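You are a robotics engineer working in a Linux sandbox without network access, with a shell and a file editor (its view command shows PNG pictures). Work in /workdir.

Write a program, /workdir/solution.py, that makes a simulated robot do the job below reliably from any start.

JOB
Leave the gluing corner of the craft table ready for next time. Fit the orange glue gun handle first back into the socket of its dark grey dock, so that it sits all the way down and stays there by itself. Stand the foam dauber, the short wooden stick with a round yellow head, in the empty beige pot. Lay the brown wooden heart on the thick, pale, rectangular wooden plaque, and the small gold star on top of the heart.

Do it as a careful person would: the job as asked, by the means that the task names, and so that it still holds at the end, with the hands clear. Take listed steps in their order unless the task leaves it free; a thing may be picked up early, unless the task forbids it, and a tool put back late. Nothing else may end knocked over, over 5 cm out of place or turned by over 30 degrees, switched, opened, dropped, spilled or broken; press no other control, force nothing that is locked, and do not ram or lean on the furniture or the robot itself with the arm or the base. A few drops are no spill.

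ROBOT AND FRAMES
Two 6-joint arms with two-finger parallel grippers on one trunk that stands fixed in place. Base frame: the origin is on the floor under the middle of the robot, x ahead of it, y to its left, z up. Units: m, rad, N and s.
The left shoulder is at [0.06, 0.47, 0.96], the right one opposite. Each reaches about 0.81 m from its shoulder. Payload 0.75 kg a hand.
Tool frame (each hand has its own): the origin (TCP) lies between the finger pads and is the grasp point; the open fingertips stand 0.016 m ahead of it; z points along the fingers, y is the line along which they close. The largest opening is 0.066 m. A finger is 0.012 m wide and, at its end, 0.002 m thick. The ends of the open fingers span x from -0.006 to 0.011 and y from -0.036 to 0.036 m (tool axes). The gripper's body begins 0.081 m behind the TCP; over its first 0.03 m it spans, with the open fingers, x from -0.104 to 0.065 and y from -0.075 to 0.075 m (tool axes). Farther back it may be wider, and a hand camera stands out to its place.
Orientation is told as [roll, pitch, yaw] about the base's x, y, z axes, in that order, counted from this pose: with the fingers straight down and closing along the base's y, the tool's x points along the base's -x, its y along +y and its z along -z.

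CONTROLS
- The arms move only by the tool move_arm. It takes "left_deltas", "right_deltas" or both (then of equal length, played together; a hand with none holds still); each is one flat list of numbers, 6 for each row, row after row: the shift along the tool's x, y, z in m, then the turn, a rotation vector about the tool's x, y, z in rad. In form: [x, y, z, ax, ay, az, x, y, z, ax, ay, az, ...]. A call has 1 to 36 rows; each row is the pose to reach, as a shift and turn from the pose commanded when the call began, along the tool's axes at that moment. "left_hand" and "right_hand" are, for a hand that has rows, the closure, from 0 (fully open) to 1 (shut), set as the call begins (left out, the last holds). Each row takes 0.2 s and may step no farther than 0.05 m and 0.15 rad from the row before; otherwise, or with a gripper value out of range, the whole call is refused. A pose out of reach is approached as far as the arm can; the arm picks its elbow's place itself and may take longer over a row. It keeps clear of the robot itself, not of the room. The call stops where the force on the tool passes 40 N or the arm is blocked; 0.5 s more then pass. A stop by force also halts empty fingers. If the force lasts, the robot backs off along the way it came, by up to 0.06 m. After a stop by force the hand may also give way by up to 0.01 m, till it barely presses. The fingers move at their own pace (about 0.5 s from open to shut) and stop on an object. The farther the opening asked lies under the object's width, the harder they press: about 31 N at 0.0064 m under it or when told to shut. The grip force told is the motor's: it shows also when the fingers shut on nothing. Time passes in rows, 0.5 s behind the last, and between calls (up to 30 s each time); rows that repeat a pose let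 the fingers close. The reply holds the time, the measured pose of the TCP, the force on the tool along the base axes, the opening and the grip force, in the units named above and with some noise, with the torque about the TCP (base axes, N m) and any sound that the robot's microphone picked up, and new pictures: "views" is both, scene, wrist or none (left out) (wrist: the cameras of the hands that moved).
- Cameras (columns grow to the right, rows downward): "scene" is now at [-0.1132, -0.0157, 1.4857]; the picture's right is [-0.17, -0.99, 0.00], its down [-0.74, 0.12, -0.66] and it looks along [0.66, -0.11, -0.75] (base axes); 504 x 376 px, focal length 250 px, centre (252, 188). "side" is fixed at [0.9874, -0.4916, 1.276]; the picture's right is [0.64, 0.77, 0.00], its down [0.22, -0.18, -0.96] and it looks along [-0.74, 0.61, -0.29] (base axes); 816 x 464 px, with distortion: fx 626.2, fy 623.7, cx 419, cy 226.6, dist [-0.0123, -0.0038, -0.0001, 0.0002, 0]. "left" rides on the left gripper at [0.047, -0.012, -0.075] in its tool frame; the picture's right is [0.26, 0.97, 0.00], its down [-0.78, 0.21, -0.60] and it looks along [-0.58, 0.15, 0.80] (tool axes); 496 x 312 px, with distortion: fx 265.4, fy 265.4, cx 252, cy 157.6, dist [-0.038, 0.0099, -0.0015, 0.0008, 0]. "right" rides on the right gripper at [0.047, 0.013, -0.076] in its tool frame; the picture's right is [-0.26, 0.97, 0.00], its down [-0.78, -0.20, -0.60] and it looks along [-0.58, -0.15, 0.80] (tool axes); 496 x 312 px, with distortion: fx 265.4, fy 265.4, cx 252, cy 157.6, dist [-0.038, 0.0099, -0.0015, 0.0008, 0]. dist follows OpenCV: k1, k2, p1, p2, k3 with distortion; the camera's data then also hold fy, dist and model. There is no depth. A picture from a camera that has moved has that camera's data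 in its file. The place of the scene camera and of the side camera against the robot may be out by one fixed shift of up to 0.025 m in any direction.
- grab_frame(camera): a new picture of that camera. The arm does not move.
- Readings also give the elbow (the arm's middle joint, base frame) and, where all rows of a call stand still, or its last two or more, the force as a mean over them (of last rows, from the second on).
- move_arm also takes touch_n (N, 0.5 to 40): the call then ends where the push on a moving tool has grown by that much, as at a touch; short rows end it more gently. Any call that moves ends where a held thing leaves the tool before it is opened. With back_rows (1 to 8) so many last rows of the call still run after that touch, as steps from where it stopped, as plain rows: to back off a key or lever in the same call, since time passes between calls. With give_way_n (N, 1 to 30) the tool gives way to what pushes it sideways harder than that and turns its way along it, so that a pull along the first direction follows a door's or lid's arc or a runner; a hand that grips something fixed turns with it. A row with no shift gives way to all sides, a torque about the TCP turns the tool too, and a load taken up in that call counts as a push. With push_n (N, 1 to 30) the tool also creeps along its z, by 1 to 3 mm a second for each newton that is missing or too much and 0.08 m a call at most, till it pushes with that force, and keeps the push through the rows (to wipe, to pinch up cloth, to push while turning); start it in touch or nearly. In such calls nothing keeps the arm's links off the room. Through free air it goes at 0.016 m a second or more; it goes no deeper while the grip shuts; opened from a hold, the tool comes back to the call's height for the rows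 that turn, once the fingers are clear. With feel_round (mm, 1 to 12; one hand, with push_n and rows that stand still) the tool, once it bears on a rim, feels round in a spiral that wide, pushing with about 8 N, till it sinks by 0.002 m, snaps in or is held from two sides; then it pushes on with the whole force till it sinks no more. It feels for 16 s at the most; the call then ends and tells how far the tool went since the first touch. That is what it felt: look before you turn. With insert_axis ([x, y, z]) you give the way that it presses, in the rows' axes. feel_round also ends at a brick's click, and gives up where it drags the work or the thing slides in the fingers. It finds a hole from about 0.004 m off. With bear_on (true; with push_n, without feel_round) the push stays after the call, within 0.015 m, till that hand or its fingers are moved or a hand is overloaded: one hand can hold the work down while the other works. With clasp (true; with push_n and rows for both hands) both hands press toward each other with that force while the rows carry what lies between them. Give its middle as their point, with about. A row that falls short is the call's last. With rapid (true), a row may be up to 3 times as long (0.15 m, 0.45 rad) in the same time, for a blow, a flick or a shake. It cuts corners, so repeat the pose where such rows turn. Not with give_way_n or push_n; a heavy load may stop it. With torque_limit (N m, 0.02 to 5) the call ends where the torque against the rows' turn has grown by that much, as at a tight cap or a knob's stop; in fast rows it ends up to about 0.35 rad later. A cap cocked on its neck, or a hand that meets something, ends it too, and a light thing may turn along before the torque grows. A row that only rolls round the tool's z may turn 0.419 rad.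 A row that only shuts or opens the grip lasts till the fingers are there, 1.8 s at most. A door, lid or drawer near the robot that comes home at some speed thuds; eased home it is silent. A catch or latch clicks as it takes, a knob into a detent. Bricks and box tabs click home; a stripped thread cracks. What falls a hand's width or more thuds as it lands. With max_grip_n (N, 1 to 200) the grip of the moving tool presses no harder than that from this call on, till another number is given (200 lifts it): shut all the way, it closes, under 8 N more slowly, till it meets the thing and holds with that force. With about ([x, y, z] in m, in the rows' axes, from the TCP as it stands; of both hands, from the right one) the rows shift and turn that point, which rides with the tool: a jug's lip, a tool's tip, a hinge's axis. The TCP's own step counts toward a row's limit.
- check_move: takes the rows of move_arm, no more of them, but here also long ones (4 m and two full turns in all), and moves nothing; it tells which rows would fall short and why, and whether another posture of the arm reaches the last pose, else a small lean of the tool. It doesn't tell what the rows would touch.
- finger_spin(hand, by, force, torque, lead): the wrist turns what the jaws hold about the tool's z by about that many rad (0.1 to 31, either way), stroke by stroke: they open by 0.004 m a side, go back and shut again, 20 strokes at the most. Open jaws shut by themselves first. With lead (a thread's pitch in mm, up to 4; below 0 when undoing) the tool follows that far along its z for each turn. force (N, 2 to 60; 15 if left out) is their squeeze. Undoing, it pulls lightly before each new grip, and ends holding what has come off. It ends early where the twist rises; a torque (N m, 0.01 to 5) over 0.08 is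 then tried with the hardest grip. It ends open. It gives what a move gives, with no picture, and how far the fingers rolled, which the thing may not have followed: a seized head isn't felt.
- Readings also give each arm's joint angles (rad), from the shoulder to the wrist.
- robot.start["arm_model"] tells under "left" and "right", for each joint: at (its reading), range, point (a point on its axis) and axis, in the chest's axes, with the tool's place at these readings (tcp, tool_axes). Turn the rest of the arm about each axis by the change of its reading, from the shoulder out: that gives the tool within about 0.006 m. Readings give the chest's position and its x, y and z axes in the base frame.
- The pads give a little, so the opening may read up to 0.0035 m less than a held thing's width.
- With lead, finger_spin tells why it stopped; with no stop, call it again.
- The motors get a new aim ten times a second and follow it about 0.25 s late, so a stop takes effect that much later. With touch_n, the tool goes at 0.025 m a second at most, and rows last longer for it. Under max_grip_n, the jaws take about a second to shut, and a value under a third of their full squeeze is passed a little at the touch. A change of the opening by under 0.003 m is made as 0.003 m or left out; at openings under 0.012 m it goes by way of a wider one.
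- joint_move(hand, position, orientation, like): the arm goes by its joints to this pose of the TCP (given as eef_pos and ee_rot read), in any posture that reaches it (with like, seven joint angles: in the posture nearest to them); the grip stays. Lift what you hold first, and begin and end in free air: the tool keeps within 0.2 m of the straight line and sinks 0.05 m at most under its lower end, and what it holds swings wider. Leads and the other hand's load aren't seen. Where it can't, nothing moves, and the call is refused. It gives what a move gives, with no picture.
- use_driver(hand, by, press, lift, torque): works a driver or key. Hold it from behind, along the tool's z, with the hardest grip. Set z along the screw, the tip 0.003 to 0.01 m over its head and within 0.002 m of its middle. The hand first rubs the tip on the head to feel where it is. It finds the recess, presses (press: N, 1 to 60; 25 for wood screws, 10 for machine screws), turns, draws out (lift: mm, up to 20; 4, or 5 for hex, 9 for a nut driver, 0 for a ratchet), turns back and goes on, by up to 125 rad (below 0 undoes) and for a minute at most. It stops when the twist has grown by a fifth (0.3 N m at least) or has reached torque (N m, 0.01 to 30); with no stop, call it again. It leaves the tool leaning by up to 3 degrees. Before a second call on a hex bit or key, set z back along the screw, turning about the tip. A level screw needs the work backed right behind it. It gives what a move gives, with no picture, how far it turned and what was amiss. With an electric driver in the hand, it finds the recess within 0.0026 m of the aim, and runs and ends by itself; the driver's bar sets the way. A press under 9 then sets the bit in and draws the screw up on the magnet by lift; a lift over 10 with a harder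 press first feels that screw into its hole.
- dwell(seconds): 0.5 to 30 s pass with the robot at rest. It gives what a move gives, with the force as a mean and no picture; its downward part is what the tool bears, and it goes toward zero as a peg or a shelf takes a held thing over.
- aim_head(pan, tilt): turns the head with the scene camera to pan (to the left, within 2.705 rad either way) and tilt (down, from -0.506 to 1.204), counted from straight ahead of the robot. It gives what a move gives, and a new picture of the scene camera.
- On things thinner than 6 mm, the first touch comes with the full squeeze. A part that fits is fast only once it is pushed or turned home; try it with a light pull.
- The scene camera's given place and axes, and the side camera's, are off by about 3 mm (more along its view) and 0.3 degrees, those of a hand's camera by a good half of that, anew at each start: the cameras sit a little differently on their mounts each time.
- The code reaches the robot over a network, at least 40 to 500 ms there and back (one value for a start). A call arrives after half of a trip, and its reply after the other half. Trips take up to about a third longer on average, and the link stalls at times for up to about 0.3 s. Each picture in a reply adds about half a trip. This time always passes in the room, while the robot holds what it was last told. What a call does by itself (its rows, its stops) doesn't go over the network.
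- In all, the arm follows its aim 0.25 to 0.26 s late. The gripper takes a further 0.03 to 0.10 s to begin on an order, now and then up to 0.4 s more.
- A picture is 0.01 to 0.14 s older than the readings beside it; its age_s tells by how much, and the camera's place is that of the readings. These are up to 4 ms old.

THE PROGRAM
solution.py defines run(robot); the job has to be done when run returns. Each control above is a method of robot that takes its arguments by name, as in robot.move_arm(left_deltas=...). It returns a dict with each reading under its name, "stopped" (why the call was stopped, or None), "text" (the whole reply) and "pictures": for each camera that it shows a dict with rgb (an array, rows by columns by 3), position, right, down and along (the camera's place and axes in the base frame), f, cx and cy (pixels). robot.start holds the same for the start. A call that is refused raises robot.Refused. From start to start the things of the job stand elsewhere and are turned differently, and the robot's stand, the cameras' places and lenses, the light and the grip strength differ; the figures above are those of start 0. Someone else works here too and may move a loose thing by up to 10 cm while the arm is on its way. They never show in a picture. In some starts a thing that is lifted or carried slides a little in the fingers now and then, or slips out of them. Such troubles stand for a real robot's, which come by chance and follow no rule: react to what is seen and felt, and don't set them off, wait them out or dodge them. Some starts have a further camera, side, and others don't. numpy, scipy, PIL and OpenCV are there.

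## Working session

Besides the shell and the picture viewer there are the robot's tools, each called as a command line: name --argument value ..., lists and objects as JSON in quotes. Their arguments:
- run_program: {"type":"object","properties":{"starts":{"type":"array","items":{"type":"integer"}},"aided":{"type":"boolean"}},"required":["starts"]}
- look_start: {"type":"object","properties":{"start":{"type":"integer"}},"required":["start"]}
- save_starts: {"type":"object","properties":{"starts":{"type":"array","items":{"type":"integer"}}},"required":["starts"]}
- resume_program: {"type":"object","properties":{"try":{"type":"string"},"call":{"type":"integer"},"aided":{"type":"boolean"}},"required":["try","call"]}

Start 0 reads:
time: 0.0
left_eef_pos: [0.2822, 0.0691, 1.1254]
left_ee_rot: [0.012, 0.007, -0.002]
left_contact_force: [1.0, -0.6, -0.3]
left_torque: [0.08, 0.03, 0.04]
left_grip_width: 0.0661
left_finger_force: 0.1
left_joint angles: [1.065, 0.466, 0.0, 0.679, 0.0, 2.011, 1.063]
left_elbow: [0.1511, 0.306, 1.201]
right_eef_pos: [0.3023, -0.1855, 1.1272]
right_ee_rot: [-0.003, 0.005, 0.002]
right_contact_force: [-0.1, 0.1, -0.1]
right_torque: [-0.05, 0.06, 0.01]
right_grip_width: 0.0661
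right_finger_force: 0.1
right_joint angles: [0.866, 0.082, 0.0, 1.243, 0.002, 1.824, 0.862]
right_elbow: [0.1149, -0.4058, 1.2541]
chest position: [-0.0002, 0.0001, 0.96]
chest axes: [[1.0, 0.0, 0.0], [0.0, 1.0, 0.0], [0.0, 0.0, 1.0]]
head pan, tilt: [-0.166, 0.843]
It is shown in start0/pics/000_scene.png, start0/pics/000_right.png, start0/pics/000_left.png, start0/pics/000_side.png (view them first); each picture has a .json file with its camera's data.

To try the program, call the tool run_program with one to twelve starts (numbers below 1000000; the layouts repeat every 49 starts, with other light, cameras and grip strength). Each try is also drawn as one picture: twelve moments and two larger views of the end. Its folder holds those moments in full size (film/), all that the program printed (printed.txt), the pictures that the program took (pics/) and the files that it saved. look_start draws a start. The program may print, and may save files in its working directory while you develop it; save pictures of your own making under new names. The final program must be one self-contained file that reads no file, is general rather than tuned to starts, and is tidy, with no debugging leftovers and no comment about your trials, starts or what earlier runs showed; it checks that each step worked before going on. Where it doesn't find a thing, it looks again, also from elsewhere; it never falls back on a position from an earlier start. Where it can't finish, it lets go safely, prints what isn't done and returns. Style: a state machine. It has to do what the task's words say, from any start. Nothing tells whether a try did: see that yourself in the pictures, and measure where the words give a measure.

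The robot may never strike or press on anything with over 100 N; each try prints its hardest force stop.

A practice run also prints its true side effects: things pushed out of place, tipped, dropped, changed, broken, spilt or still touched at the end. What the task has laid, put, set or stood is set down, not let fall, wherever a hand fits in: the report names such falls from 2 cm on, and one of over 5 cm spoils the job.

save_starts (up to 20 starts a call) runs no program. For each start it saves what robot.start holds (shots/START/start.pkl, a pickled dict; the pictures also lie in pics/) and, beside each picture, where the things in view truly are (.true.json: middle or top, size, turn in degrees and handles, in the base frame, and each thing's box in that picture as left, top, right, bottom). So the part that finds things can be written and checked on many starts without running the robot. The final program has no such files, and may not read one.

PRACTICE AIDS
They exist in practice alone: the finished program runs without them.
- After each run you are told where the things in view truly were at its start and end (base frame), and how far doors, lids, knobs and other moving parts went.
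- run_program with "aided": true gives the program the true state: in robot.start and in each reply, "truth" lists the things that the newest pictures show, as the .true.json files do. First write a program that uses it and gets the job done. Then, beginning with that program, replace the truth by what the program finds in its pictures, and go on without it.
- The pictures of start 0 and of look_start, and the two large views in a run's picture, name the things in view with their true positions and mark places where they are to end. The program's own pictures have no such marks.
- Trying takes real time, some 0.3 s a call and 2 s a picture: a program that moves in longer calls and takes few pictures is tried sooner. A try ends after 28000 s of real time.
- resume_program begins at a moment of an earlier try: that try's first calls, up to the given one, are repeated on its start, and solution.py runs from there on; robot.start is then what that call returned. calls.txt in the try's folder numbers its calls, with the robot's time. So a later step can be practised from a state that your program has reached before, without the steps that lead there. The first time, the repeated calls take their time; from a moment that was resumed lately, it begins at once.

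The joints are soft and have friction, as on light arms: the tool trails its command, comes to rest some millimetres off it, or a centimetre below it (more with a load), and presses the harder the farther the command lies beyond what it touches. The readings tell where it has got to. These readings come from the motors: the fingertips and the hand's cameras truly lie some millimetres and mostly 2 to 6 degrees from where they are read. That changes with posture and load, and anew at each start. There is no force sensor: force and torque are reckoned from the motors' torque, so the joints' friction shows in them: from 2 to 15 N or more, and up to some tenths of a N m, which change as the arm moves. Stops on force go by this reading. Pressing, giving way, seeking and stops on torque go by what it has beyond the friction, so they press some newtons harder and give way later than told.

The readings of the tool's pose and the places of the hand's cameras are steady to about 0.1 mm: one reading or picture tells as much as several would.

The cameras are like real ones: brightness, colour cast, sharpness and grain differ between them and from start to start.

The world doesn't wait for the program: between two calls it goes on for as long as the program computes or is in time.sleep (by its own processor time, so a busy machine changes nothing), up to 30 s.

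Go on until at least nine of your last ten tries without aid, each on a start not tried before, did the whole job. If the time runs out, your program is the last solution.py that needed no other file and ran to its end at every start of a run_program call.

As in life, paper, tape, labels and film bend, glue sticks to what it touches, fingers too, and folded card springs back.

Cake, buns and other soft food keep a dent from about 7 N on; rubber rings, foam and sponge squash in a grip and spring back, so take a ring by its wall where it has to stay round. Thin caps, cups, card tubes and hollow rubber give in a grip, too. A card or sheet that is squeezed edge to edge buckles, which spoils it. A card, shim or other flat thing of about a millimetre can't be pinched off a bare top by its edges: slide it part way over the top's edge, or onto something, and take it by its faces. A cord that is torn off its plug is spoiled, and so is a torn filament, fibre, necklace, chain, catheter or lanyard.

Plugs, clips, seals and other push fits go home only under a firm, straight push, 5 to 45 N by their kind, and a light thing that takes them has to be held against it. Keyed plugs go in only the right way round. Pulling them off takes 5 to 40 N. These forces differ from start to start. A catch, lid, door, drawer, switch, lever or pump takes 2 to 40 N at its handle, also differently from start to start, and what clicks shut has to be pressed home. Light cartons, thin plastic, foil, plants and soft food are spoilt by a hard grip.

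```bash
cd /workdir; ls -laR . | head -50; cat start0/pics/*.json; nproc; free -g; python3 -c "import numpy, scipy, cv2, PIL; print(numpy.__version__, scipy.__version__, cv2.__version__, PIL.__version__)"; pip list 2>/dev/null
```

```text
.:
total 16
drwxr-xr-x  4 agent agent 4096 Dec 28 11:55 .
drwxr-xr-x 22 root  root  4096 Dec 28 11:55 ..
drwxr-xr-x  2 agent agent 4096 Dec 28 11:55 pics
drwxr-xr-x  3 agent agent 4096 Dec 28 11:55 start0

./pics:
total 8
drwxr-xr-x 2 agent agent 4096 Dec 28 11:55 .
drwxr-xr-x 4 agent agent 4096 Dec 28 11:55 ..

./start0:
total 12
drwxr-xr-x 3 agent agent 4096 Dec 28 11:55 .
drwxr-xr-x 4 agent agent 4096 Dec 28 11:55 ..
drwxr-xr-x 2 agent agent 4096 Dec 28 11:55 pics

./start0/pics:
total 1388
drwxr-xr-x 2 agent agent   4096 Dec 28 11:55 .
drwxr-xr-x 3 agent agent   4096 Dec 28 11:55 ..
-rw-r--r-- 1 agent agent    275 Jan  1  1970 000_left.json
-rw-r--r-- 1 agent agent 237321 Jan  1  1970 000_left.png
-rw-r--r-- 1 agent agent    277 Jan  1  1970 000_right.json
-rw-r--r-- 1 agent agent 218123 Jan  1  1970 000_right.png
-rw-r--r-- 1 agent agent    201 Jan  1  1970 000_scene.json
-rw-r--r-- 1 agent agent 326907 Jan  1  1970 000_scene.png
-rw-r--r-- 1 agent agent    276 Jan  1  1970 000_side.json
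-rw-r--r-- 1 agent agent 609152 Jan  1  1970 000_side.png
{"position": [0.2357, 0.0551, 1.2014], "right": [-0.2544, 0.9671, 0.0127], "down": [0.7801, 0.1974, 0.5938], "along": [0.5717, 0.161, -0.8046], "f": 265.4, "cx": 252.0, "cy": 157.6, "fy": 265.4, "dist": [-0.038, 0.0099, -0.0015, 0.0008, 0], "model": "radial", "age_s": 0.041}{"position": [0.2549, -0.1728, 1.203], "right": [0.254, 0.9672, -0.0057], "down": [0.7795, -0.2012, 0.5932], "along": [0.5725, -0.1551, -0.8051], "f": 265.4, "cx": 252.0, "cy": 157.6, "fy": 265.4, "dist": [-0.038, 0.0099, -0.0015, 0.0008, 0], "model": "radial", "age_s": 0.027}{"position": [-0.1132, -0.0157, 1.4857], "right": [-0.1652, -0.9863, 0.0], "down": [-0.7369, 0.1234, -0.6646], "along": [0.6555, -0.1098, -0.7472], "f": 249.6, "cx": 252.0, "cy": 188.0, "age_s": 0.046}{"position": [0.9874, -0.4916, 1.276], "right": [0.6353, 0.7723, 0.0], "down": [0.223, -0.1834, -0.9574], "along": [-0.7394, 0.6082, -0.2888], "f": 626.2, "cx": 419.0, "cy": 226.6, "fy": 623.7, "dist": [-0.0123, -0.0038, -0.0001, 0.0002, 0], "model": "radial", "age_s": 0.031}2
               total        used        free      shared  buff/cache   available
Mem:               3           0           3           0           0           3
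Swap:              0           0           0
2.3.5 1.16.1 4.12.0 12.3.0
```

View /workdir/start0/pics/000_scene.png

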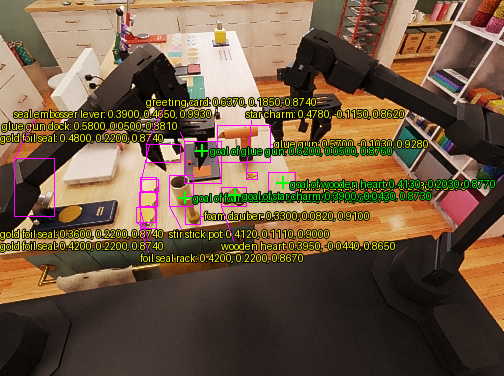

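View /workdir/start0/pics/000_right.png

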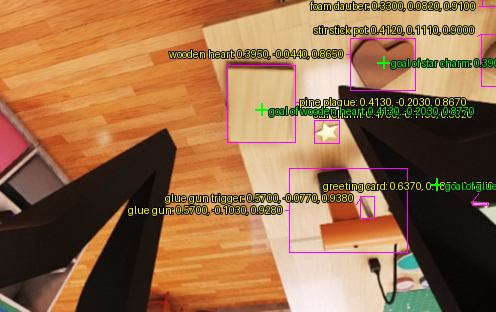

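View /workdir/start0/pics/000_left.png

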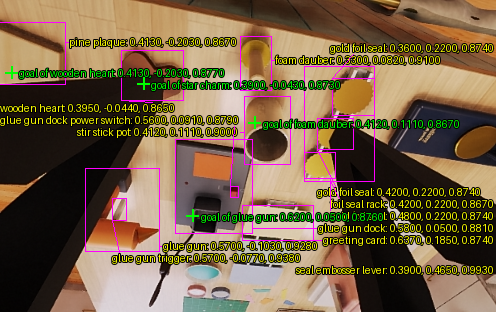

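View /workdir/start0/pics/000_side.png

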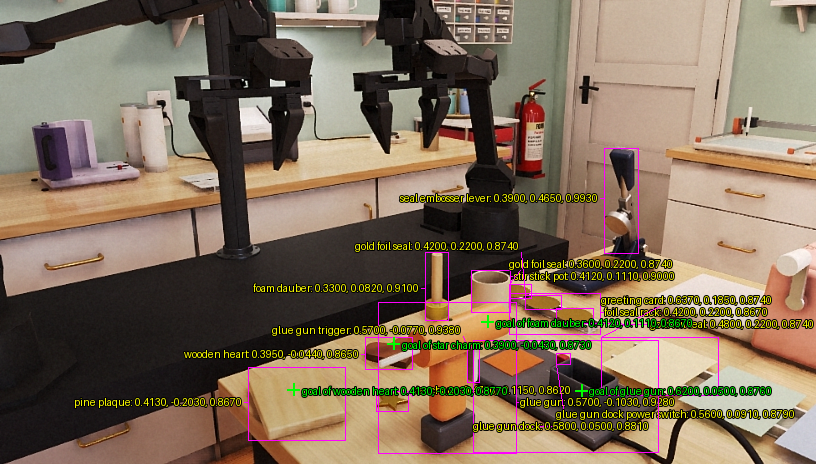

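save_starts --starts '[0,1,2,3,4,5,6,7,8,9,10,11,12,13,14,15,16,17,18,19]'

```text
shots/0: start.pkl, pics/000_scene.true.json, pics/000_right.true.json, pics/000_left.true.json, pics/000_side.true.json
shots/1: start.pkl, pics/000_scene.true.json, pics/000_right.true.json, pics/000_left.true.json, pics/000_side.true.json
shots/2: start.pkl, pics/000_scene.true.json, pics/000_right.true.json, pics/000_left.true.json, pics/000_side.true.json
shots/3: start.pkl, pics/000_scene.true.json, pics/000_right.true.json, pics/000_left.true.json, pics/000_side.true.json
shots/4: start.pkl, pics/000_scene.true.json, pics/000_right.true.json, pics/000_left.true.json, pics/000_side.true.json
shots/5: start.pkl, pics/000_scene.true.json, pics/000_right.true.json, pics/000_left.true.json, pics/000_side.true.json
shots/6: start.pkl, pics/000_scene.true.json, pics/000_right.true.json, pics/000_left.true.json, pics/000_side.true.json
shots/7: start.pkl, pics/000_scene.true.json, pics/000_right.true.json, pics/000_left.true.json, pics/000_side.true.json
shots/8: start.pkl, pics/000_scene.true.json, pics/000_right.true.json, pics/000_left.true.json, pics/000_side.true.json
shots/9: start.pkl, pics/000_scene.true.json, pics/000_right.true.json, pics/000_left.true.json, pics/000_side.true.json
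shots/10: start.pkl, pics/000_scene.true.json, pics/000_right.true.json, pics/000_left.true.json, pics/000_side.true.json
shots/11: start.pkl, pics/000_scene.true.json, pics/000_right.true.json, pics/000_left.true.json, pics/000_side.true.json
shots/12: start.pkl, pics/000_scene.true.json, pics/000_right.true.json, pics/000_left.true.json, pics/000_side.true.json
shots/13: start.pkl, pics/000_scene.true.json, pics/000_right.true.json, pics/000_left.true.json, pics/000_side.true.json
shots/14: start.pkl, pics/000_scene.true.json, pics/000_right.true.json, pics/000_left.true.json, pics/000_side.true.json
shots/15: start.pkl, pics/000_scene.true.json, pics/000_right.true.json, pics/000_left.true.json, pics/000_side.true.json
shots/16: start.pkl, pics/000_scene.true.json, pics/000_right.true.json, pics/000_left.true.json, pics/000_side.true.json
shots/17: start.pkl, pics/000_scene.true.json, pics/000_right.true.json, pics/000_left.true.json, pics/000_side.true.json
shots/18: start.pkl, pics/000_scene.true.json, pics/000_right.true.json, pics/000_left.true.json, pics/000_side.true.json
shots/19: start.pkl, pics/000_scene.true.json, pics/000_right.true.json, pics/000_left.true.json, pics/000_side.true.json
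```

```bash
cd /workdir; ls -R shots/0 pics | head -40; cat shots/0/pics/000_scene.true.json; echo; cat shots/0/pics/000_left.true.json; python3 -c "
import pickle
d=pickle.load(open('shots/0/start.pkl','rb'))
for k,v in d.items():
    if k=='pictures':
        for c,p in v.items(): print(c,{a:(b if a!='rgb' else b.shape) for a,b in p.items()})
    else: print(k,repr(v))
"
```

```text
pics:

shots/0:
pics
start.pkl

shots/0/pics:
000_left.json
000_left.png
000_left.true.json
000_right.json
000_right.png
000_right.true.json
000_scene.json
000_scene.png
000_scene.true.json
000_side.json
000_side.png
000_side.true.json
{"time_s": 0.0, "things": [{"name": "glue gun", "centre": [0.57, -0.103, 0.928], "size": [0.038, 0.183, 0.137], "yaw": -180.0, "tilt": 0, "foot_top_z": [0.86, 0.997], "box": [217, 125, 270, 162]}, {"name": "glue dock", "top": [0.62, 0.05, 0.876], "size": [0.038, 0.058], "yaw": -90.0}, {"name": "foam dauber", "centre": [0.33, 0.082, 0.91], "size": [0.036, 0.036, 0.1], "yaw": 23.0, "tilt": 0, "foot_top_z": [0.86, 0.96], "box": [185, 196, 200, 224]}, {"name": "stir stick pot", "centre": [0.412, 0.111, 0.9], "size": [0.056, 0.055, 0.08], "yaw": 36.0, "tilt": 0, "foot_top_z": [0.86, 0.94], "box": [169, 175, 193, 206]}, {"name": "wooden heart", "centre": [0.395, -0.044, 0.865], "size": [0.077, 0.07, 0.01], "yaw": 73.0, "tilt": 0, "foot_top_z": [0.86, 0.87], "box": [221, 187, 246, 206]}, {"name": "pine plaque", "centre": [0.413, -0.203, 0.867], "size": [0.11, 0.085, 0.014], "yaw": 166.0, "tilt": 0, "foot_top_z": [0.86, 0.874], "box": [268, 172, 295, 200]}, {"name": "star charm", "centre": [0.478, -0.115, 0.862], "size": [0.029, 0.03, 0.004], "yaw": -43.0, "tilt": 0, "foot_top_z": [0.86, 0.864], "box": [246, 172, 257, 179]}, {"name": "gold foil seal", "centre": [0.36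, 0.22, 0.874], "size": [0.052, 0.052, 0.001], "yaw": -180.0, "tilt": 0, "foot_top_z": [0.874, 0.875], "box": [136, 207, 155, 222]}, {"name": "gold foil seal", "centre": [0.42, 0.22, 0.874], "size": [0.052, 0.052, 0.001], "yaw": -180.0, "tilt": 0, "foot_top_z": [0.874, 0.875], "box": [139, 192, 157, 206]}, {"name": "foil seal rack", "centre": [0.42, 0.22, 0.867], "size": [0.19, 0.03, 0.014], "yaw": -180.0, "tilt": 0, "foot_top_z": [0.86, 0.874], "box": [140, 177, 156, 228]}, {"name": "glue gun trigger", "centre": [0.57, -0.077, 0.938], "handles": [[0.57, -0.074, 0.93]], "moves": "turns", "axis": [-1.0, 0.0, 0.0], "pivot": [0.57, -0.08, 0.96], "now": -0.0, "shut_open": [0.0, 15.0]}, {"name": "gold foil seal", "centre": [0.48, 0.22, 0.874], "size": [0.052, 0.052, 0.001], "yaw": -180.0, "tilt": 0, "foot_top_z": [0.874, 0.875], "box": [141, 179, 158, 191]}, {"name": "glue gun dock power switch", "centre": [0.56, 0.091, 0.879], "handles": [[0.56, 0.091, 0.88]], "moves": "slides", "axis": [0.0, -1.0, 0.0], "now": 0.0, "shut_open": [0.0, 0.012]}, {"name": "glue gun dock", "centre": [0.58, 0.05, 0.881], "size": [0.12, 0.2, 0.042], "yaw": -90.0, "tilt": 0, "foot_top_z": [0.86, 0.902], "box": [184, 141, 221, 183]}, {"name": "seal embosser lever", "centre": [0.39, 0.465, 0.993], "handles": [[0.39, 0.447, 1.068]], "moves": "turns", "axis": [1.0, 0.0, 0.0], "pivot": [0.39, 0.498, 0.902], "now": -0.0, "shut_open": [0.0, 55.0], "box": [14, 158, 54, 216]}, {"name": "greeting card", "centre": [0.637, 0.185, 0.874], "size": [0.09, 0.12, 0.001], "yaw": -180.0, "tilt": 0, "foot_top_z": [0.874, 0.875], "box": [146, 144, 180, 162]}]}
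{"time_s": 0.0, "things": [{"name": "glue gun", "centre": [0.57, -0.103, 0.928], "size": [0.038, 0.183, 0.137], "yaw": -180.0, "tilt": 0, "foot_top_z": [0.86, 0.997], "box": [85, 168, 159, 251]}, {"name": "glue dock", "top": [0.62, 0.05, 0.876], "size": [0.038, 0.058], "yaw": -90.0}, {"name": "foam dauber", "centre": [0.33, 0.082, 0.91], "size": [0.036, 0.036, 0.1], "yaw": 23.0, "tilt": 0, "foot_top_z": [0.86, 0.96], "box": [240, 36, 271, 90]}, {"name": "stir stick pot", "centre": [0.412, 0.111, 0.9], "size": [0.056, 0.055, 0.08], "yaw": 36.0, "tilt": 0, "foot_top_z": [0.86, 0.94], "box": [244, 96, 290, 164]}, {"name": "wooden heart", "centre": [0.395, -0.044, 0.865], "size": [0.077, 0.07, 0.01], "yaw": 73.0, "tilt": 0, "foot_top_z": [0.86, 0.87], "box": [121, 50, 183, 100]}, {"name": "pine plaque", "centre": [0.413, -0.203, 0.867], "size": [0.11, 0.085, 0.014], "yaw": 166.0, "tilt": 0, "foot_top_z": [0.86, 0.874], "box": [-4, 22, 65, 84]}, {"name": "star charm", "centre": [0.478, -0.115, 0.862], "size": [0.029, 0.03, 0.004], "yaw": -43.0, "tilt": 0, "foot_top_z": [0.86, 0.864]}, {"name": "gold foil seal", "centre": [0.36, 0.22, 0.874], "size": [0.052, 0.052, 0.001], "yaw": -180.0, "tilt": 0, "foot_top_z": [0.874, 0.875], "box": [332, 78, 374, 115]}, {"name": "gold foil seal", "centre": [0.42, 0.22, 0.874], "size": [0.052, 0.052, 0.001], "yaw": -180.0, "tilt": 0, "foot_top_z": [0.874, 0.875], "box": [317, 118, 353, 149]}, {"name": "foil seal rack", "centre": [0.42, 0.22, 0.867], "size": [0.19, 0.03, 0.014], "yaw": -180.0, "tilt": 0, "foot_top_z": [0.86, 0.874], "box": [304, 66, 374, 181]}, {"name": "glue gun trigger", "centre": [0.57, -0.077, 0.938], "handles": [[0.57, -0.074, 0.93]], "moves": "turns", "axis": [-1.0, 0.0, 0.0], "pivot": [0.57, -0.08, 0.96], "now": -0.0,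 "shut_open": [0.0, 15.0], "box": [112, 198, 126, 220]}, {"name": "gold foil seal", "centre": [0.48, 0.22, 0.874], "size": [0.052, 0.052, 0.001], "yaw": -180.0, "tilt": 0, "foot_top_z": [0.874, 0.875], "box": [304, 152, 335, 178]}, {"name": "glue gun dock power switch", "centre": [0.56, 0.091, 0.879], "handles": [[0.56, 0.091, 0.88]], "moves": "slides", "axis": [0.0, -1.0, 0.0], "now": 0.0, "shut_open": [0.0, 0.012], "box": [230, 186, 238, 197]}, {"name": "glue gun dock", "centre": [0.58, 0.05, 0.881], "size": [0.12, 0.2, 0.042], "yaw": -90.0, "tilt": 0, "foot_top_z": [0.86, 0.902], "box": [175, 139, 252, 233]}, {"name": "seal embosser lever", "centre": [0.39, 0.465, 0.993], "handles": [[0.39, 0.447, 1.068]], "moves": "turns", "axis": [1.0, 0.0, 0.0], "pivot": [0.39, 0.498, 0.902], "now": -0.0, "shut_open": [0.0, 55.0], "box": [506, 174, 509, 189]}, {"name": "greeting card", "centre": [0.637, 0.185, 0.874], "size": [0.09, 0.12, 0.001], "yaw": -180.0, "tilt": 0, "foot_top_z": [0.874, 0.875], "box": [242, 205, 313, 240]}]}stopped None
text 'time: 0.0\nleft_eef_pos: [0.2822, 0.0691, 1.1254]\nleft_ee_rot: [0.012, 0.007, -0.002]\nleft_contact_force: [1.0, -0.6, -0.3]\nleft_torque: [0.08, 0.03, 0.04]\nleft_grip_width: 0.0661\nleft_finger_force: 0.1\nleft_joint angles: [1.065, 0.466, 0.0, 0.679, 0.0, 2.011, 1.063]\nleft_elbow: [0.1511, 0.306, 1.201]\nright_eef_pos: [0.3023, -0.1855, 1.1272]\nright_ee_rot: [-0.003, 0.005, 0.002]\nright_contact_force: [-0.1, 0.1, -0.1]\nright_torque: [-0.05, 0.06, 0.01]\nright_grip_width: 0.0661\nright_finger_force: 0.1\nright_joint angles: [0.866, 0.082, 0.0, 1.243, 0.002, 1.824, 0.862]\nright_elbow: [0.1149, -0.4058, 1.2541]\nchest position: [-0.0002, 0.0001, 0.96]\nchest axes: [[1.0, 0.0, 0.0], [0.0, 1.0, 0.0], [0.0, 0.0, 1.0]]\nhead pan, tilt: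 [-0.166, 0.843]'
time 0.0
left_eef_pos [0.2822, 0.0691, 1.1254]
left_ee_rot [0.012, 0.007, -0.002]
left_contact_force [1.0, -0.6, -0.3]
left_torque [0.08, 0.03, 0.04]
left_grip_width 0.0661
left_finger_force 0.1
left_joint angles [1.065, 0.466, 0.0, 0.679, 0.0, 2.011, 1.063]
left_elbow [0.1511, 0.306, 1.201]
right_eef_pos [0.3023, -0.1855, 1.1272]
right_ee_rot [-0.003, 0.005, 0.002]
right_contact_force [-0.1, 0.1, -0.1]
right_torque [-0.05, 0.06, 0.01]
right_grip_width 0.0661
right_finger_force 0.1
right_joint angles [0.866, 0.082, 0.0, 1.243, 0.002, 1.824, 0.862]
right_elbow [0.1149, -0.4058, 1.2541]
chest position [-0.0002, 0.0001, 0.96]
chest axes [[1.0, 0.0, 0.0], [0.0, 1.0, 0.0], [0.0, 0.0, 1.0]]
head pan, tilt [-0.166, 0.843]
scene {'position': array([-0.1132, -0.0157,  1.4857]), 'right': array([-0.1652, -0.9863,  0.    ]), 'down': array([-0.7369,  0.1234, -0.6646]), 'along': array([ 0.6555, -0.1098, -0.7472]), 'f': 249.6, 'cx': 252.0, 'cy': 188.0, 'age_s': 0.046, 'rgb': (376, 504, 3)}
right {'position': array([ 0.2549, -0.1728,  1.203 ]), 'right': array([ 0.254 ,  0.9672, -0.0057]), 'down': array([ 0.7795, -0.2012,  0.5932]), 'along': array([ 0.5725, -0.1551, -0.8051]), 'f': 265.4, 'cx': 252.0, 'cy': 157.6, 'fy': 265.4, 'dist': array([-0.038 ,  0.0099, -0.0015,  0.0008,  0.    ]), 'model': 'radial', 'age_s': 0.027, 'rgb': (312, 496, 3)}
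left {'position': array([0.2357, 0.0551, 1.2014]), 'right': array([-0.2544,  0.9671,  0.0127]), 'down': array([0.7801, 0.1974, 0.5938]), 'along': array([ 0.5717,  0.161 , -0.8046]), 'f': 265.4, 'cx': 252.0, 'cy': 157.6, 'fy': 265.4, 'dist': array([-0.038 ,  0.0099, -0.0015,  0.0008,  0.    ]), 'model': 'radial', 'age_s': 0.041, 'rgb': (312, 496, 3)}
side {'position': array([ 0.9874, -0.4916,  1.276 ]), 'right': array([0.6353, 0.7723, 0.    ]), 'down': array([ 0.223 , -0.1834, -0.9574]), 'along': array([-0.7394,  0.6082, -0.2888]), 'f': 626.2, 'cx': 419.0, 'cy': 226.6, 'fy': 623.7, 'dist': array([-0.0123, -0.0038, -0.0001,  0.0002,  0.    ]), 'model': 'radial', 'age_s': 0.031, 'rgb': (464, 816, 3)}
arm_model {'left': {'at': [1.0643, 0.46618, 0.0, 0.67858, 0.00087, 2.01044, 1.06273], 'range': [[-3.05433, 3.05433], [-1.81514, 1.22173], [0.0, 0.0], [0.03491, 3.10669], [-3.05433, 3.05433], [-1.8326, 2.19911], [-3.05433, 3.05433]], 'point': [[0.06, 0.47, -0.0481], [0.06, 0.47, 0.0], [0.06, 0.47, 0.0], [0.1512, 0.3056, 0.2412], [0.2396, 0.1463, 0.3239], [0.2838, 0.0667, 0.3652], [0.283, 0.0679, 0.2605]], 'axis': [[0.0, 0.0, -1.0], [0.8744, 0.4852, 0.0], [0.0, 0.0, 0.0], [0.8744, 0.4852, 0.0], [-0.4418, 0.7963, -0.4132], [0.8746, 0.4849, -0.0007], [0.0073, -0.0116, 0.9999]], 'slides': [False, False, False, False, False, False, False], 'tcp': [0.2824, 0.069, 0.1655], 'tool_axes': [[-1.0, 0.001, 0.0065], [0.001, 0.9999, 0.0116], [-0.0065, 0.0116, -0.9999]]}, 'right': {'at': [0.86481, 0.08238, 0.0, 1.24337, 0.00192, 1.823, 0.86202], 'range': [[-3.05433, 3.05433], [-1.81514, 1.22173], [0.0, 0.0], [0.03491, 3.10669], [-3.05433, 3.05433], [-1.8326, 2.19911], [-3.05433, 3.05433]], 'point': [[0.06, -0.47, -0.048], [0.06, -0.47, 0.0], [0.06, -0.47, 0.0], [0.1145, -0.4061, 0.2941], [0.2404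, -0.2584, 0.3426], [0.3033, -0.1846, 0.3669], [0.3027, -0.185, 0.2621]], 'axis': [[0.0, 0.0, 1.0], [-0.761, 0.6487, 0.0], [0.0, 0.0, 0.0], [-0.761, 0.6487, 0.0], [0.6294, 0.7383, 0.2426], [-0.7613, 0.6484, 0.0018], [-0.0061, -0.0043, -1.0]], 'slides': [False, False, False, False, False, False, False], 'tcp': [0.3022, -0.1854, 0.1671], 'tool_axes': [[-1.0, -0.0026, 0.0053], [-0.0026, 1.0, -0.0043], [-0.0053, -0.0043, -1.0]]}}
```

save_starts --starts '[20,21,22,23,24,25,26,27,28,29,30,31,32,33,34,35,36,37,38,39]'

```text
shots/20: start.pkl, pics/000_scene.true.json, pics/000_right.true.json, pics/000_left.true.json, pics/000_side.true.json
shots/21: start.pkl, pics/000_scene.true.json, pics/000_right.true.json, pics/000_left.true.json, pics/000_side.true.json
shots/22: start.pkl, pics/000_scene.true.json, pics/000_right.true.json, pics/000_left.true.json, pics/000_side.true.json
shots/23: start.pkl, pics/000_scene.true.json, pics/000_right.true.json, pics/000_left.true.json, pics/000_side.true.json
shots/24: start.pkl, pics/000_scene.true.json, pics/000_right.true.json, pics/000_left.true.json, pics/000_side.true.json
shots/25: start.pkl, pics/000_scene.true.json, pics/000_right.true.json, pics/000_left.true.json, pics/000_side.true.json
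shots/26: start.pkl, pics/000_scene.true.json, pics/000_right.true.json, pics/000_left.true.json, pics/000_side.true.json
shots/27: start.pkl, pics/000_scene.true.json, pics/000_right.true.json, pics/000_left.true.json, pics/000_side.true.json
shots/28: start.pkl, pics/000_scene.true.json, pics/000_right.true.json, pics/000_left.true.json, pics/000_side.true.json
shots/29: start.pkl, pics/000_scene.true.json, pics/000_right.true.json, pics/000_left.true.json, pics/000_side.true.json
shots/30: start.pkl, pics/000_scene.true.json, pics/000_right.true.json, pics/000_left.true.json, pics/000_side.true.json
shots/31: start.pkl, pics/000_scene.true.json, pics/000_right.true.json, pics/000_left.true.json, pics/000_side.true.json
shots/32: start.pkl, pics/000_scene.true.json, pics/000_right.true.json, pics/000_left.true.json, pics/000_side.true.json
shots/33: start.pkl, pics/000_scene.true.json, pics/000_right.true.json, pics/000_left.true.json, pics/000_side.true.json
shots/34: start.pkl, pics/000_scene.true.json, pics/000_right.true.json, pics/000_left.true.json, pics/000_side.true.json
shots/35: start.pkl, pics/000_scene.true.json, pics/000_right.true.json, pics/000_left.true.json, pics/000_side.true.json
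shots/36: start.pkl, pics/000_scene.true.json, pics/000_right.true.json, pics/000_left.true.json, pics/000_side.true.json
shots/37: start.pkl, pics/000_scene.true.json, pics/000_right.true.json, pics/000_left.true.json, pics/000_side.true.json
shots/38: start.pkl, pics/000_scene.true.json, pics/000_right.true.json, pics/000_left.true.json, pics/000_side.true.json
shots/39: start.pkl, pics/000_scene.true.json, pics/000_right.true.json, pics/000_left.true.json, pics/000_side.true.json
```

```bash
cd /workdir; mkdir -p dev; cat > dev/summ.py <<'E'
import json,pickle,glob,numpy as np
for s in range(40):
    T={}
    for f in glob.glob(f'shots/{s}/pics/*.true.json'):
        for t in json.load(open(f))['things']:
            T.setdefault(t['name'],t)
    d=pickle.load(open(f'shots/{s}/start.pkl','rb'))
    o=f"{s:2d} "
    for n in ['glue gun','glue dock','foam dauber','stir stick pot','wooden heart','pine plaque','star charm']:
        t=T.get(n)
        if t is None: o+=f"|{n} none"; continue
        c=t.get('centre',t.get('top'))
        o+=f"|{n.split()[-1][:3]} {c[0]:.3f} {c[1]:6.3f} {c[2]:.3f} {t['yaw']:4.0f} {t.get('tilt','')}"
    print(o)
    if s<40: print('    ',list(d['pictures']),d['left_eef_pos'],d['right_eef_pos'],d['head pan, tilt'],d['chest position'],[T[n]['size'] for n in ['glue gun','glue dock','foam dauber','stir stick pot','wooden heart','pine plaque','star charm'] if n in T] if s<6 else '')
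E
python3 dev/summ.py
```

```text
 0 |gun 0.570 -0.103 0.928 -180 0|doc 0.620  0.050 0.876  -90 |dau 0.330  0.082 0.910   23 0|pot 0.412  0.111 0.900   36 0|hea 0.395 -0.044 0.865   73 0|pla 0.413 -0.203 0.867  166 0|cha 0.478 -0.115 0.862  -43 0
     ['scene', 'right', 'left', 'side'] [0.2822, 0.0691, 1.1254] [0.3023, -0.1855, 1.1272] [-0.166, 0.843] [-0.0002, 0.0001, 0.96] [[0.038, 0.183, 0.137], [0.038, 0.058], [0.036, 0.036, 0.1], [0.056, 0.055, 0.08], [0.077, 0.07, 0.01], [0.11, 0.085, 0.014], [0.029, 0.03, 0.004]]
 1 |gun 0.570 -0.053 0.928 -180 0|doc 0.620  0.100 0.876  -90 |dau 0.418  0.080 0.910   73 0|pot 0.430  0.190 0.900  114 0|hea 0.357 -0.005 0.865  161 0|pla 0.373 -0.137 0.867  178 0|cha 0.626 -0.121 0.862  -43 0
     ['scene', 'right', 'left', 'side'] [0.2606, 0.1276, 1.1267] [0.2586, -0.6505, 1.1205] [0.105, 0.75] [-0.0, -0.0, 0.9599] [[0.038, 0.183, 0.137], [0.038, 0.058], [0.036, 0.036, 0.1], [0.056, 0.055, 0.08], [0.077, 0.07, 0.01], [0.11, 0.085, 0.014], [0.029, 0.03, 0.004]]
 2 |gun 0.570 -0.054 0.928  180 0|doc 0.620  0.100 0.876  -90 |dau 0.320  0.143 0.910 -100 0|pot 0.389  0.129 0.900  -88 0|hea 0.398  0.021 0.865   50 0|pla 0.452 -0.122 0.867  174 0|cha 0.513 -0.026 0.862  -19 0
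     ['scene', 'right', 'left', 'side'] [0.2558, 0.1381, 1.1529] [0.2627, -0.1223, 1.1268] [0.049, 0.792] [-0.0, 0.0001, 0.9599] [[0.038, 0.183, 0.137], [0.038, 0.058], [0.036, 0.036, 0.1], [0.056, 0.055, 0.08], [0.077, 0.07, 0.01], [0.11, 0.085, 0.014], [0.029, 0.03, 0.004]]
 3 |gun 0.507 -0.229 0.928  135 0|doc 0.651 -0.156 0.876 -135 |dau 0.520 -0.027 0.910 -110 0|pot 0.503  0.076 0.900  -76 0|hea 0.399 -0.049 0.865   -9 0|pla 0.304 -0.160 0.867 -118 0|cha 0.427 -0.234 0.862  -36 0
     ['scene', 'right', 'left', 'side'] [0.28, 0.078, 1.1252] [0.2741, -0.2249, 1.1534] [0.117, 0.728] [-0.0002, 0.0001, 0.96] [[0.038, 0.183, 0.137], [0.038, 0.058], [0.036, 0.036, 0.1], [0.056, 0.055, 0.08], [0.077, 0.07, 0.01], [0.11, 0.085, 0.014], [0.029, 0.03, 0.004]]
 4 |gun 0.570 -0.004 0.928  180 0|doc 0.620  0.150 0.876  -90 |dau 0.438  0.142 0.910  -55 0|pot 0.329  0.206 0.900 -109 0|hea 0.359  0.053 0.865 -123 0|pla 0.369 -0.091 0.867  -52 0|cha 0.505  0.018 0.862  149 0
     ['scene', 'right', 'left', 'side'] [0.2907, 0.2032, 1.1272] [0.2825, -0.0671, 1.1253] [0.223, 0.71] [0.0002, -0.0, 0.96] [[0.038, 0.183, 0.137], [0.038, 0.058], [0.036, 0.036, 0.1], [0.056, 0.055, 0.08], [0.077, 0.07, 0.01], [0.11, 0.085, 0.014], [0.029, 0.03, 0.004]]
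 5 |gun 0.570 -0.053 0.928 -180 0|doc 0.620  0.100 0.876  -90 |dau 0.420  0.099 0.910  -10 0|pot 0.338  0.164 0.900  -68 0|hea 0.405 -0.010 0.865   84 0|pla 0.423 -0.132 0.867  -21 0|cha 0.509 -0.110 0.862  162 0
     ['scene', 'right', 'left', 'side'] [0.264, 0.1197, 1.1267] [0.2593, -0.6502, 1.1185] [-0.028, 0.654] [-0.0, -0.0, 0.96] [[0.038, 0.183, 0.137], [0.038, 0.058], [0.036, 0.036, 0.1], [0.056, 0.055, 0.08], [0.077, 0.07, 0.01], [0.11, 0.085, 0.014], [0.029, 0.03, 0.004]]
 6 |gun 0.570 -0.054 0.928  180 0|doc 0.620  0.100 0.876  -90 |dau 0.334  0.087 0.910  -64 0|pot 0.394  0.160 0.900 -174 0|hea 0.370 -0.007 0.865   83 0|pla 0.421 -0.147 0.867   40 0|cha 0.511 -0.142 0.862  155 0
     ['scene', 'right', 'left', 'side'] [0.274, 0.0943, 1.1264] [0.3111, -0.1693, 1.1263] [0.079, 0.869] [-0.0001, -0.0002, 0.9601] 
 7 |gun 0.570 -0.054 0.928  180 0|doc 0.620  0.100 0.876  -90 |dau 0.385  0.104 0.910  -28 0|pot 0.384  0.183 0.900   57 0|hea 0.347  0.027 0.865  172 0|pla 0.385 -0.114 0.867  -35 0|cha 0.474 -0.126 0.862 -106 0
     ['scene', 'right', 'left', 'side'] [0.2594, 0.1307, 1.1269] [0.2633, -0.1223, 1.1268] [0.082, 0.63] [-0.0, -0.0001, 0.9601] 
 8 |gun 0.570 -0.103 0.928 -180 0|doc 0.620  0.050 0.876  -90 |dau 0.336  0.061 0.910  165 0|pot 0.436  0.078 0.900  -89 0|hea 0.404 -0.029 0.865 -161 0|pla 0.362 -0.173 0.867  -19 0|cha 0.470 -0.154 0.862   93 0
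     ['scene', 'right', 'left', 'side'] [0.2712, 0.1037, 1.1261] [0.297, -0.1931, 1.1271] [0.059, 0.7] [0.0001, -0.0, 0.96] 
 9 |gun 0.570 -0.054 0.928  180 0|doc 0.620  0.100 0.876  -90 |dau 0.442  0.032 0.910  107 0|pot 0.364  0.178 0.900  -32 0|hea 0.354 -0.013 0.865   99 0|pla 0.395 -0.153 0.867    7 0|cha 0.515 -0.143 0.862    5 0
     ['scene', 'right', 'left', 'side'] [0.2692, 0.1083, 1.126] [0.2619, -0.1234, 1.127] [0.063, 0.785] [-0.0001, 0.0001, 0.9599] 
10 |gun 0.570 -0.054 0.928  180 0|doc 0.620  0.100 0.876  -90 |dau 0.319  0.089 0.910  -32 0|pot 0.344  0.185 0.900   86 0|hea 0.425  0.077 0.865  -84 0|pla 0.374 -0.139 0.867  -61 0|cha 0.467 -0.106 0.862   37 0
     ['scene', 'right', 'left', 'side'] [0.3006, 0.1878, 1.1273] [0.2679, -0.6395, 1.1187] [-0.162, 0.911] [0.0001, 0.0, 0.9599] 
11 |gun 0.570 -0.053 0.928 -180 0|doc 0.620  0.100 0.876  -90 |dau 0.350  0.096 0.910 -156 0|pot 0.389  0.179 0.900  -25 0|hea 0.500 -0.060 0.865  -87 0|pla 0.380 -0.145 0.867   78 0|cha 0.585 -0.182 0.862  -31 0
     ['scene', 'right', 'left', 'side'] [0.2777, 0.0855, 1.126] [0.2661, -0.1152, 1.1259] [-0.286, 0.962] [-0.0001, -0.0001, 0.9599] 
12 |gun 0.507 -0.229 0.928  135 0|doc 0.651 -0.156 0.876 -135 |dau 0.536 -0.014 0.910  135 0|pot 0.530  0.091 0.900  -27 0|hea 0.431 -0.039 0.865  -22 0|pla 0.308 -0.140 0.867 -126 0|cha 0.415 -0.216 0.862 -170 0
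     ['scene', 'right', 'left', 'side'] [0.3969, 0.4704, 1.1231] [0.3036, -0.1836, 1.127] [-0.323, 0.768] [-0.0001, -0.0, 0.96] 
13 |gun 0.507 -0.229 0.928  135 0|doc 0.651 -0.156 0.876 -135 |dau 0.504 -0.042 0.910   27 0|pot 0.513  0.077 0.900  170 0|hea 0.414  0.006 0.865  -86 0|pla 0.325 -0.137 0.867   35 0|cha 0.433 -0.194 0.862  140 0
     ['scene', 'right', 'left', 'side'] [0.2852, 0.0563, 1.1255] [0.2858, -0.2099, 1.1272] [-0.176, 0.808] [0.0001, -0.0, 0.9599] 
14 |gun 0.570 -0.053 0.928 -180 0|doc 0.620  0.100 0.876  -90 |dau 0.440  0.179 0.910  142 0|pot 0.337  0.159 0.900 -159 0|hea 0.386  0.012 0.865  -78 0|pla 0.344 -0.113 0.867   10 0|cha 0.633 -0.160 0.862   68 0
     ['scene', 'right', 'left', 'side'] [0.3136, 0.1651, 1.1266] [0.2642, -0.6453, 1.1187] [0.021, 0.773] [-0.0, 0.0001, 0.9599] 
15 |gun 0.570 -0.053 0.928 -180 0|doc 0.620  0.100 0.876  -90 |dau 0.318  0.138 0.910    5 0|pot 0.383  0.148 0.900    1 0|hea 0.346  0.053 0.865  -20 0|pla 0.405 -0.125 0.867  -51 0|cha 0.515 -0.052 0.862  -51 0
     ['scene', 'right', 'left', 'side'] [0.2658, 0.1166, 1.1267] [0.2708, -0.6364, 1.1194] [-0.171, 0.885] [-0.0, -0.0001, 0.9599] 
16 |gun 0.570 -0.053 0.928 -180 0|doc 0.620  0.100 0.876  -90 |dau 0.471  0.000 0.910 -114 0|pot 0.367  0.129 0.900 -130 0|hea 0.374  0.023 0.865 -177 0|pla 0.416 -0.154 0.867   99 0|cha 0.489 -0.096 0.862  -24 0
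     ['scene', 'right', 'left', 'side'] [0.2725, 0.1003, 1.1262] [0.2552, -0.6546, 1.118] [-0.248, 0.846] [0.0001, -0.0002, 0.9601] 
17 |gun 0.570 -0.003 0.928 -180 0|doc 0.620  0.150 0.876  -90 |dau 0.317  0.208 0.910 -169 0|pot 0.396  0.174 0.900  -89 0|hea 0.396  0.055 0.865    9 0|pla 0.396 -0.110 0.867  -91 0|cha 0.478 -0.055 0.862  -80 0
     ['scene', 'right', 'left', 'side'] [0.3013, 0.1871, 1.1265] [0.2799, -0.6245, 1.1149] [-0.051, 0.67] [-0.0001, 0.0001, 0.96] 
18 |gun 0.570  0.046 0.928  180 0|doc 0.620  0.200 0.876  -90 |dau 0.362  0.190 0.910   51 0|pot 0.391  0.264 0.900  -13 0|hea 0.379  0.104 0.865  -79 0|pla 0.377 -0.018 0.867  -74 0|cha 0.476 -0.034 0.862   93 0
     ['scene', 'right', 'left', 'side'] [0.3107, 0.2805, 1.1278] [0.2827, -0.068, 1.1252] [0.105, 0.826] [-0.0003, -0.0002, 0.96] 
19 |gun 0.570 -0.054 0.928  180 0|doc 0.620  0.100 0.876  -90 |dau 0.374  0.109 0.910   95 0|pot 0.405  0.191 0.900  101 0|hea 0.347  0.022 0.865  154 0|pla 0.397 -0.120 0.867   46 0|cha 0.528 -0.182 0.862  -90 0
     ['scene', 'right', 'left', 'side'] [0.2723, 0.1002, 1.1258] [0.2581, -0.1325, 1.1272] [0.225, 0.716] [-0.0, -0.0002, 0.9601] 
20 |gun 0.570 -0.103 0.928 -180 0|doc 0.620  0.050 0.876  -90 |dau 0.438  0.134 0.910    1 0|pot 0.340  0.119 0.900   20 0|hea 0.350 -0.045 0.865  172 0|pla 0.401 -0.197 0.867  -32 0|cha 0.501 -0.210 0.862  -72 0
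     ['scene', 'right', 'left', 'side'] [0.279, 0.0819, 1.1258] [0.3049, -0.1803, 1.1271] [-0.262, 0.822] [-0.0001, -0.0, 0.96] 
21 |gun 0.570 -0.053 0.928 -180 0|doc 0.620  0.100 0.876  -90 |dau 0.328  0.077 0.910  -43 0|pot 0.371  0.161 0.900   49 0|hea 0.350 -0.010 0.865 -157 0|pla 0.363 -0.136 0.867 -150 0|cha 0.463 -0.170 0.862   80 0
     ['scene', 'right', 'left', 'side'] [0.2698, 0.1066, 1.1258] [0.3137, -0.1654, 1.126] [0.204, 0.972] [0.0001, -0.0, 0.96] 
22 |gun 0.620 -0.053 0.928 -180 0|doc 0.670  0.100 0.876  -90 |dau 0.478  0.058 0.910  -65 0|pot 0.390  0.176 0.900   25 0|hea 0.393  0.014 0.865   78 0|pla 0.459 -0.128 0.867 -108 0|cha 0.595 -0.181 0.862 -153 0
     ['scene', 'right', 'left', 'side'] [0.2622, 0.1242, 1.1268] [0.3136, -0.1651, 1.1269] [0.284, 0.897] [0.0001, 0.0001, 0.96] 
23 |gun 0.570 -0.053 0.928 -180 0|doc 0.620  0.100 0.876  -90 |dau 0.431  0.140 0.910  155 0|pot 0.338  0.166 0.900   10 0|hea 0.407  0.006 0.865   71 0|pla 0.410 -0.122 0.867  -70 0|cha 0.508 -0.102 0.862 -131 0
     ['scene', 'right', 'left', 'side'] [0.2579, 0.1323, 1.1266] [0.264, -0.6444, 1.1196] [-0.122, 0.883] [0.0, -0.0, 0.96] 
24 |gun 0.570 -0.053 0.928 -180 0|doc 0.620  0.100 0.876  -90 |dau 0.359  0.116 0.910   -5 0|pot 0.400  0.180 0.900  180 0|hea 0.326  0.002 0.865   93 0|pla 0.373 -0.137 0.867 -122 0|cha 0.507 -0.060 0.862  -62 0
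     ['scene', 'right', 'left', 'side'] [0.27, 0.1049, 1.1265] [0.2646, -0.644, 1.1195] [0.023, 0.888] [-0.0, 0.0001, 0.9598] 
25 |gun 0.570 -0.004 0.928  180 0|doc 0.620  0.150 0.876  -90 |dau 0.412  0.150 0.910  132 0|pot 0.348  0.235 0.900  115 0|hea 0.380  0.055 0.865  180 0|pla 0.348 -0.048 0.867  165 0|cha 0.475 -0.071 0.862   39 0
     ['scene', 'right', 'left', 'side'] [0.2975, 0.1927, 1.1272] [0.2815, -0.6225, 1.1183] [0.129, 0.826] [0.0001, 0.0001, 0.96] 
26 |gun 0.620 -0.104 0.928  180 0|doc 0.670  0.050 0.876  -90 |dau 0.487  0.027 0.910  -99 0|pot 0.435  0.121 0.900 -180 0|hea 0.452 -0.054 0.865  -77 0|pla 0.498 -0.210 0.867   -7 0|cha 0.619 -0.236 0.862 -161 0
     ['scene', 'right', 'left', 'side'] [0.2717, 0.1026, 1.1261] [0.2359, -0.6727, 1.1196] [-0.012, 0.904] [0.0, -0.0001, 0.9599] 
27 |gun 0.570 -0.003 0.928 -180 0|doc 0.620  0.150 0.876  -90 |dau 0.369  0.150 0.910  -13 0|pot 0.372  0.230 0.900 -110 0|hea 0.365  0.058 0.865  -77 0|pla 0.474 -0.029 0.867   97 0|cha 0.438 -0.121 0.862  158 0
     ['scene', 'right', 'left', 'side'] [0.3054, 0.1799, 1.1262] [0.2714, -0.1019, 1.1257] [0.38, 0.838] [0.0001, -0.0, 0.96] 
28 |gun 0.570 -0.104 0.928  180 0|doc 0.620  0.050 0.876  -90 |dau 0.400  0.060 0.910    3 0|pot 0.433  0.130 0.900  -98 0|hea 0.366 -0.046 0.865   66 0|pla 0.384 -0.200 0.867  119 0|cha 0.495 -0.187 0.862  -14 0
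     ['scene', 'right', 'left', 'side'] [0.269, 0.1097, 1.1258] [0.2608, -0.1274, 1.1483] [-0.017, 0.892] [0.0002, 0.0002, 0.9599] 
29 |gun 0.570 -0.003 0.928 -180 0|doc 0.620  0.150 0.876  -90 |dau 0.394  0.132 0.910 -134 0|pot 0.416  0.230 0.900  -83 0|hea 0.494 -0.001 0.865    3 0|pla 0.349 -0.068 0.867   84 0|cha 0.469 -0.112 0.862   62 0
     ['scene', 'right', 'left', 'side'] [0.2989, 0.1911, 1.127] [0.2718, -0.1007, 1.1264] [-0.101, 0.857] [-0.0002, 0.0001, 0.9599] 
30 |gun 0.570 -0.104 0.928  180 0|doc 0.620  0.050 0.876  -90 |dau 0.407  0.028 0.910  -52 0|pot 0.392  0.119 0.900   72 0|hea 0.327 -0.034 0.865  -84 0|pla 0.382 -0.156 0.867  164 0|cha 0.516 -0.103 0.862  -79 0
     ['scene', 'right', 'left', 'side'] [0.2639, 0.1221, 1.1573] [0.245, -0.6653, 1.1207] [-0.305, 0.955] [-0.0, 0.0001, 0.9599] 
31 |gun 0.570 -0.054 0.928  180 0|doc 0.620  0.100 0.876  -90 |dau 0.393  0.079 0.910  111 0|pot 0.372  0.176 0.900  132 0|hea 0.407  0.001 0.865  166 0|pla 0.400 -0.131 0.867  -37 0|cha 0.503 -0.134 0.862   40 0
     ['scene', 'right', 'left', 'side'] [0.2667, 0.1132, 1.1269] [0.2578, -0.6517, 1.1194] [-0.117, 0.744] [-0.0002, 0.0001, 0.9601] 
32 |gun 0.570 -0.053 0.928 -180 0|doc 0.620  0.100 0.876  -90 |dau 0.324  0.150 0.910  -87 0|pot 0.418  0.137 0.900   22 0|hea 0.413 -0.020 0.865 -166 0|pla 0.377 -0.158 0.867 -165 0|cha 0.499 -0.063 0.862  166 0
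     ['scene', 'right', 'left', 'side'] [0.2673, 0.1136, 1.1269] [0.2622, -0.1236, 1.1268] [0.164, 0.934] [-0.0001, -0.0001, 0.9601] 
33 |gun 0.570 -0.003 0.928 -180 0|doc 0.620  0.150 0.876  -90 |dau 0.331  0.121 0.910   93 0|pot 0.364  0.216 0.900   35 0|hea 0.380  0.055 0.865 -180 0|pla 0.351 -0.049 0.867  171 0|cha 0.482  0.004 0.862  -99 0
     ['scene', 'right', 'left', 'side'] [0.3119, 0.1686, 1.1274] [0.2829, -0.6204, 1.1193] [0.017, 0.857] [0.0001, -0.0002, 0.9598] 
34 |gun 0.570 -0.054 0.928  180 0|doc 0.620  0.100 0.876  -90 |dau 0.401  0.101 0.910 -159 0|pot 0.347  0.189 0.900  -42 0|hea 0.362 -0.013 0.865  161 0|pla 0.398 -0.148 0.867 -127 0|cha 0.517 -0.093 0.862  140 0
     ['scene', 'right', 'left', 'side'] [0.2668, 0.1151, 1.1559] [0.2643, -0.1199, 1.1259] [0.265, 0.878] [-0.0, 0.0001, 0.96] 
35 |gun 0.620 -0.104 0.928  180 0|doc 0.670  0.050 0.876  -90 |dau 0.481 -0.052 0.910   42 0|pot 0.385  0.125 0.900   10 0|hea 0.387 -0.053 0.865  112 0|pla 0.408 -0.187 0.867 -101 0|cha 0.520 -0.140 0.862 -125 0
     ['scene', 'right', 'left', 'side'] [0.2837, 0.0622, 1.1253] [0.3079, -0.1744, 1.1273] [-0.131, 0.922] [0.0001, 0.0001, 0.9599] 
36 |gun 0.507 -0.229 0.928  135 0|doc 0.651 -0.156 0.876 -135 |dau 0.500  0.114 0.910  -17 0|pot 0.547  0.039 0.900   81 0|hea 0.398 -0.006 0.865  166 0|pla 0.296 -0.159 0.867  171 0|cha 0.366 -0.260 0.862 -159 0
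     ['scene', 'right', 'left', 'side'] [0.2842, 0.0588, 1.126] [0.3024, -0.1842, 1.1267] [-0.077, 0.871] [-0.0, -0.0001, 0.9599] 
37 |gun 0.570 -0.054 0.928  180 0|doc 0.620  0.100 0.876  -90 |dau 0.403  0.087 0.910  -41 0|pot 0.385  0.181 0.900 -149 0|hea 0.481 -0.101 0.865   93 0|pla 0.343 -0.100 0.867  -66 0|cha 0.478 -0.182 0.862  158 0
     ['scene', 'right', 'left', 'side'] [0.2784, 0.0817, 1.1255] [0.3123, -0.1671, 1.1268] [-0.031, 0.871] [0.0002, -0.0001, 0.96] 
38 |gun 0.620 -0.054 0.928  180 0|doc 0.670  0.100 0.876  -90 |dau 0.369  0.159 0.910  127 0|pot 0.462  0.180 0.900  131 0|hea 0.450  0.008 0.865  -76 0|pla 0.468 -0.133 0.867  -25 0|cha 0.555 -0.160 0.862  161 0
     ['scene', 'right', 'left', 'side'] [0.3074, 0.177, 1.1267] [0.2617, -0.6468, 1.1197] [-0.019, 0.771] [0.0001, -0.0, 0.96] 
39 |gun 0.570 -0.054 0.928  180 0|doc 0.620  0.100 0.876  -90 |dau 0.408  0.179 0.910   64 0|pot 0.338  0.157 0.900  -92 0|hea 0.391  0.049 0.865 -158 0|pla 0.376 -0.078 0.867 -171 0|cha 0.474 -0.077 0.862  -90 0
     ['scene', 'right', 'left', 'side'] [0.3133, 0.1663, 1.1267] [0.2723, -0.6346, 1.1187] [0.195, 0.922] [0.0002, 0.0, 0.9601] 
```

```bash
cd /workdir; cat > dev/mont.py <<'E'
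import sys,cv2,numpy as np
def mont(files,out,cols=2,scale=1.0):
    ims=[cv2.imread(f) for f in files]
    ims=[cv2.resize(i,None,fx=scale,fy=scale,interpolation=cv2.INTER_CUBIC) for i in ims]
    h=max(i.shape[0] for i in ims);w=max(i.shape[1] for i in ims)
    rows=(len(ims)+cols-1)//cols
    M=np.zeros((rows*h,cols*w,3),np.uint8)
    for k,i in enumerate(ims):
        M[k//cols*h:k//cols*h+i.shape[0],k%cols*w:k%cols*w+i.shape[1]]=i
        cv2.putText(M,files[k][-28:],(k%cols*w+3,k//cols*h+12),0,0.4,(0,255,0),1)
    cv2.imwrite(out,M)
if __name__=='__main__':
    mont(sys.argv[4:],sys.argv[1],int(sys.argv[2]),float(sys.argv[3]))
E
python3 dev/mont.py pics/m1.png 1 2 shots/0/pics/000_side.png
python3 dev/mont.py pics/m2.png 2 2 shots/0/pics/000_scene.png shots/0/pics/000_left.png shots/0/pics/000_right.png shots/1/pics/000_scene.png
```

```text
(no output)
```

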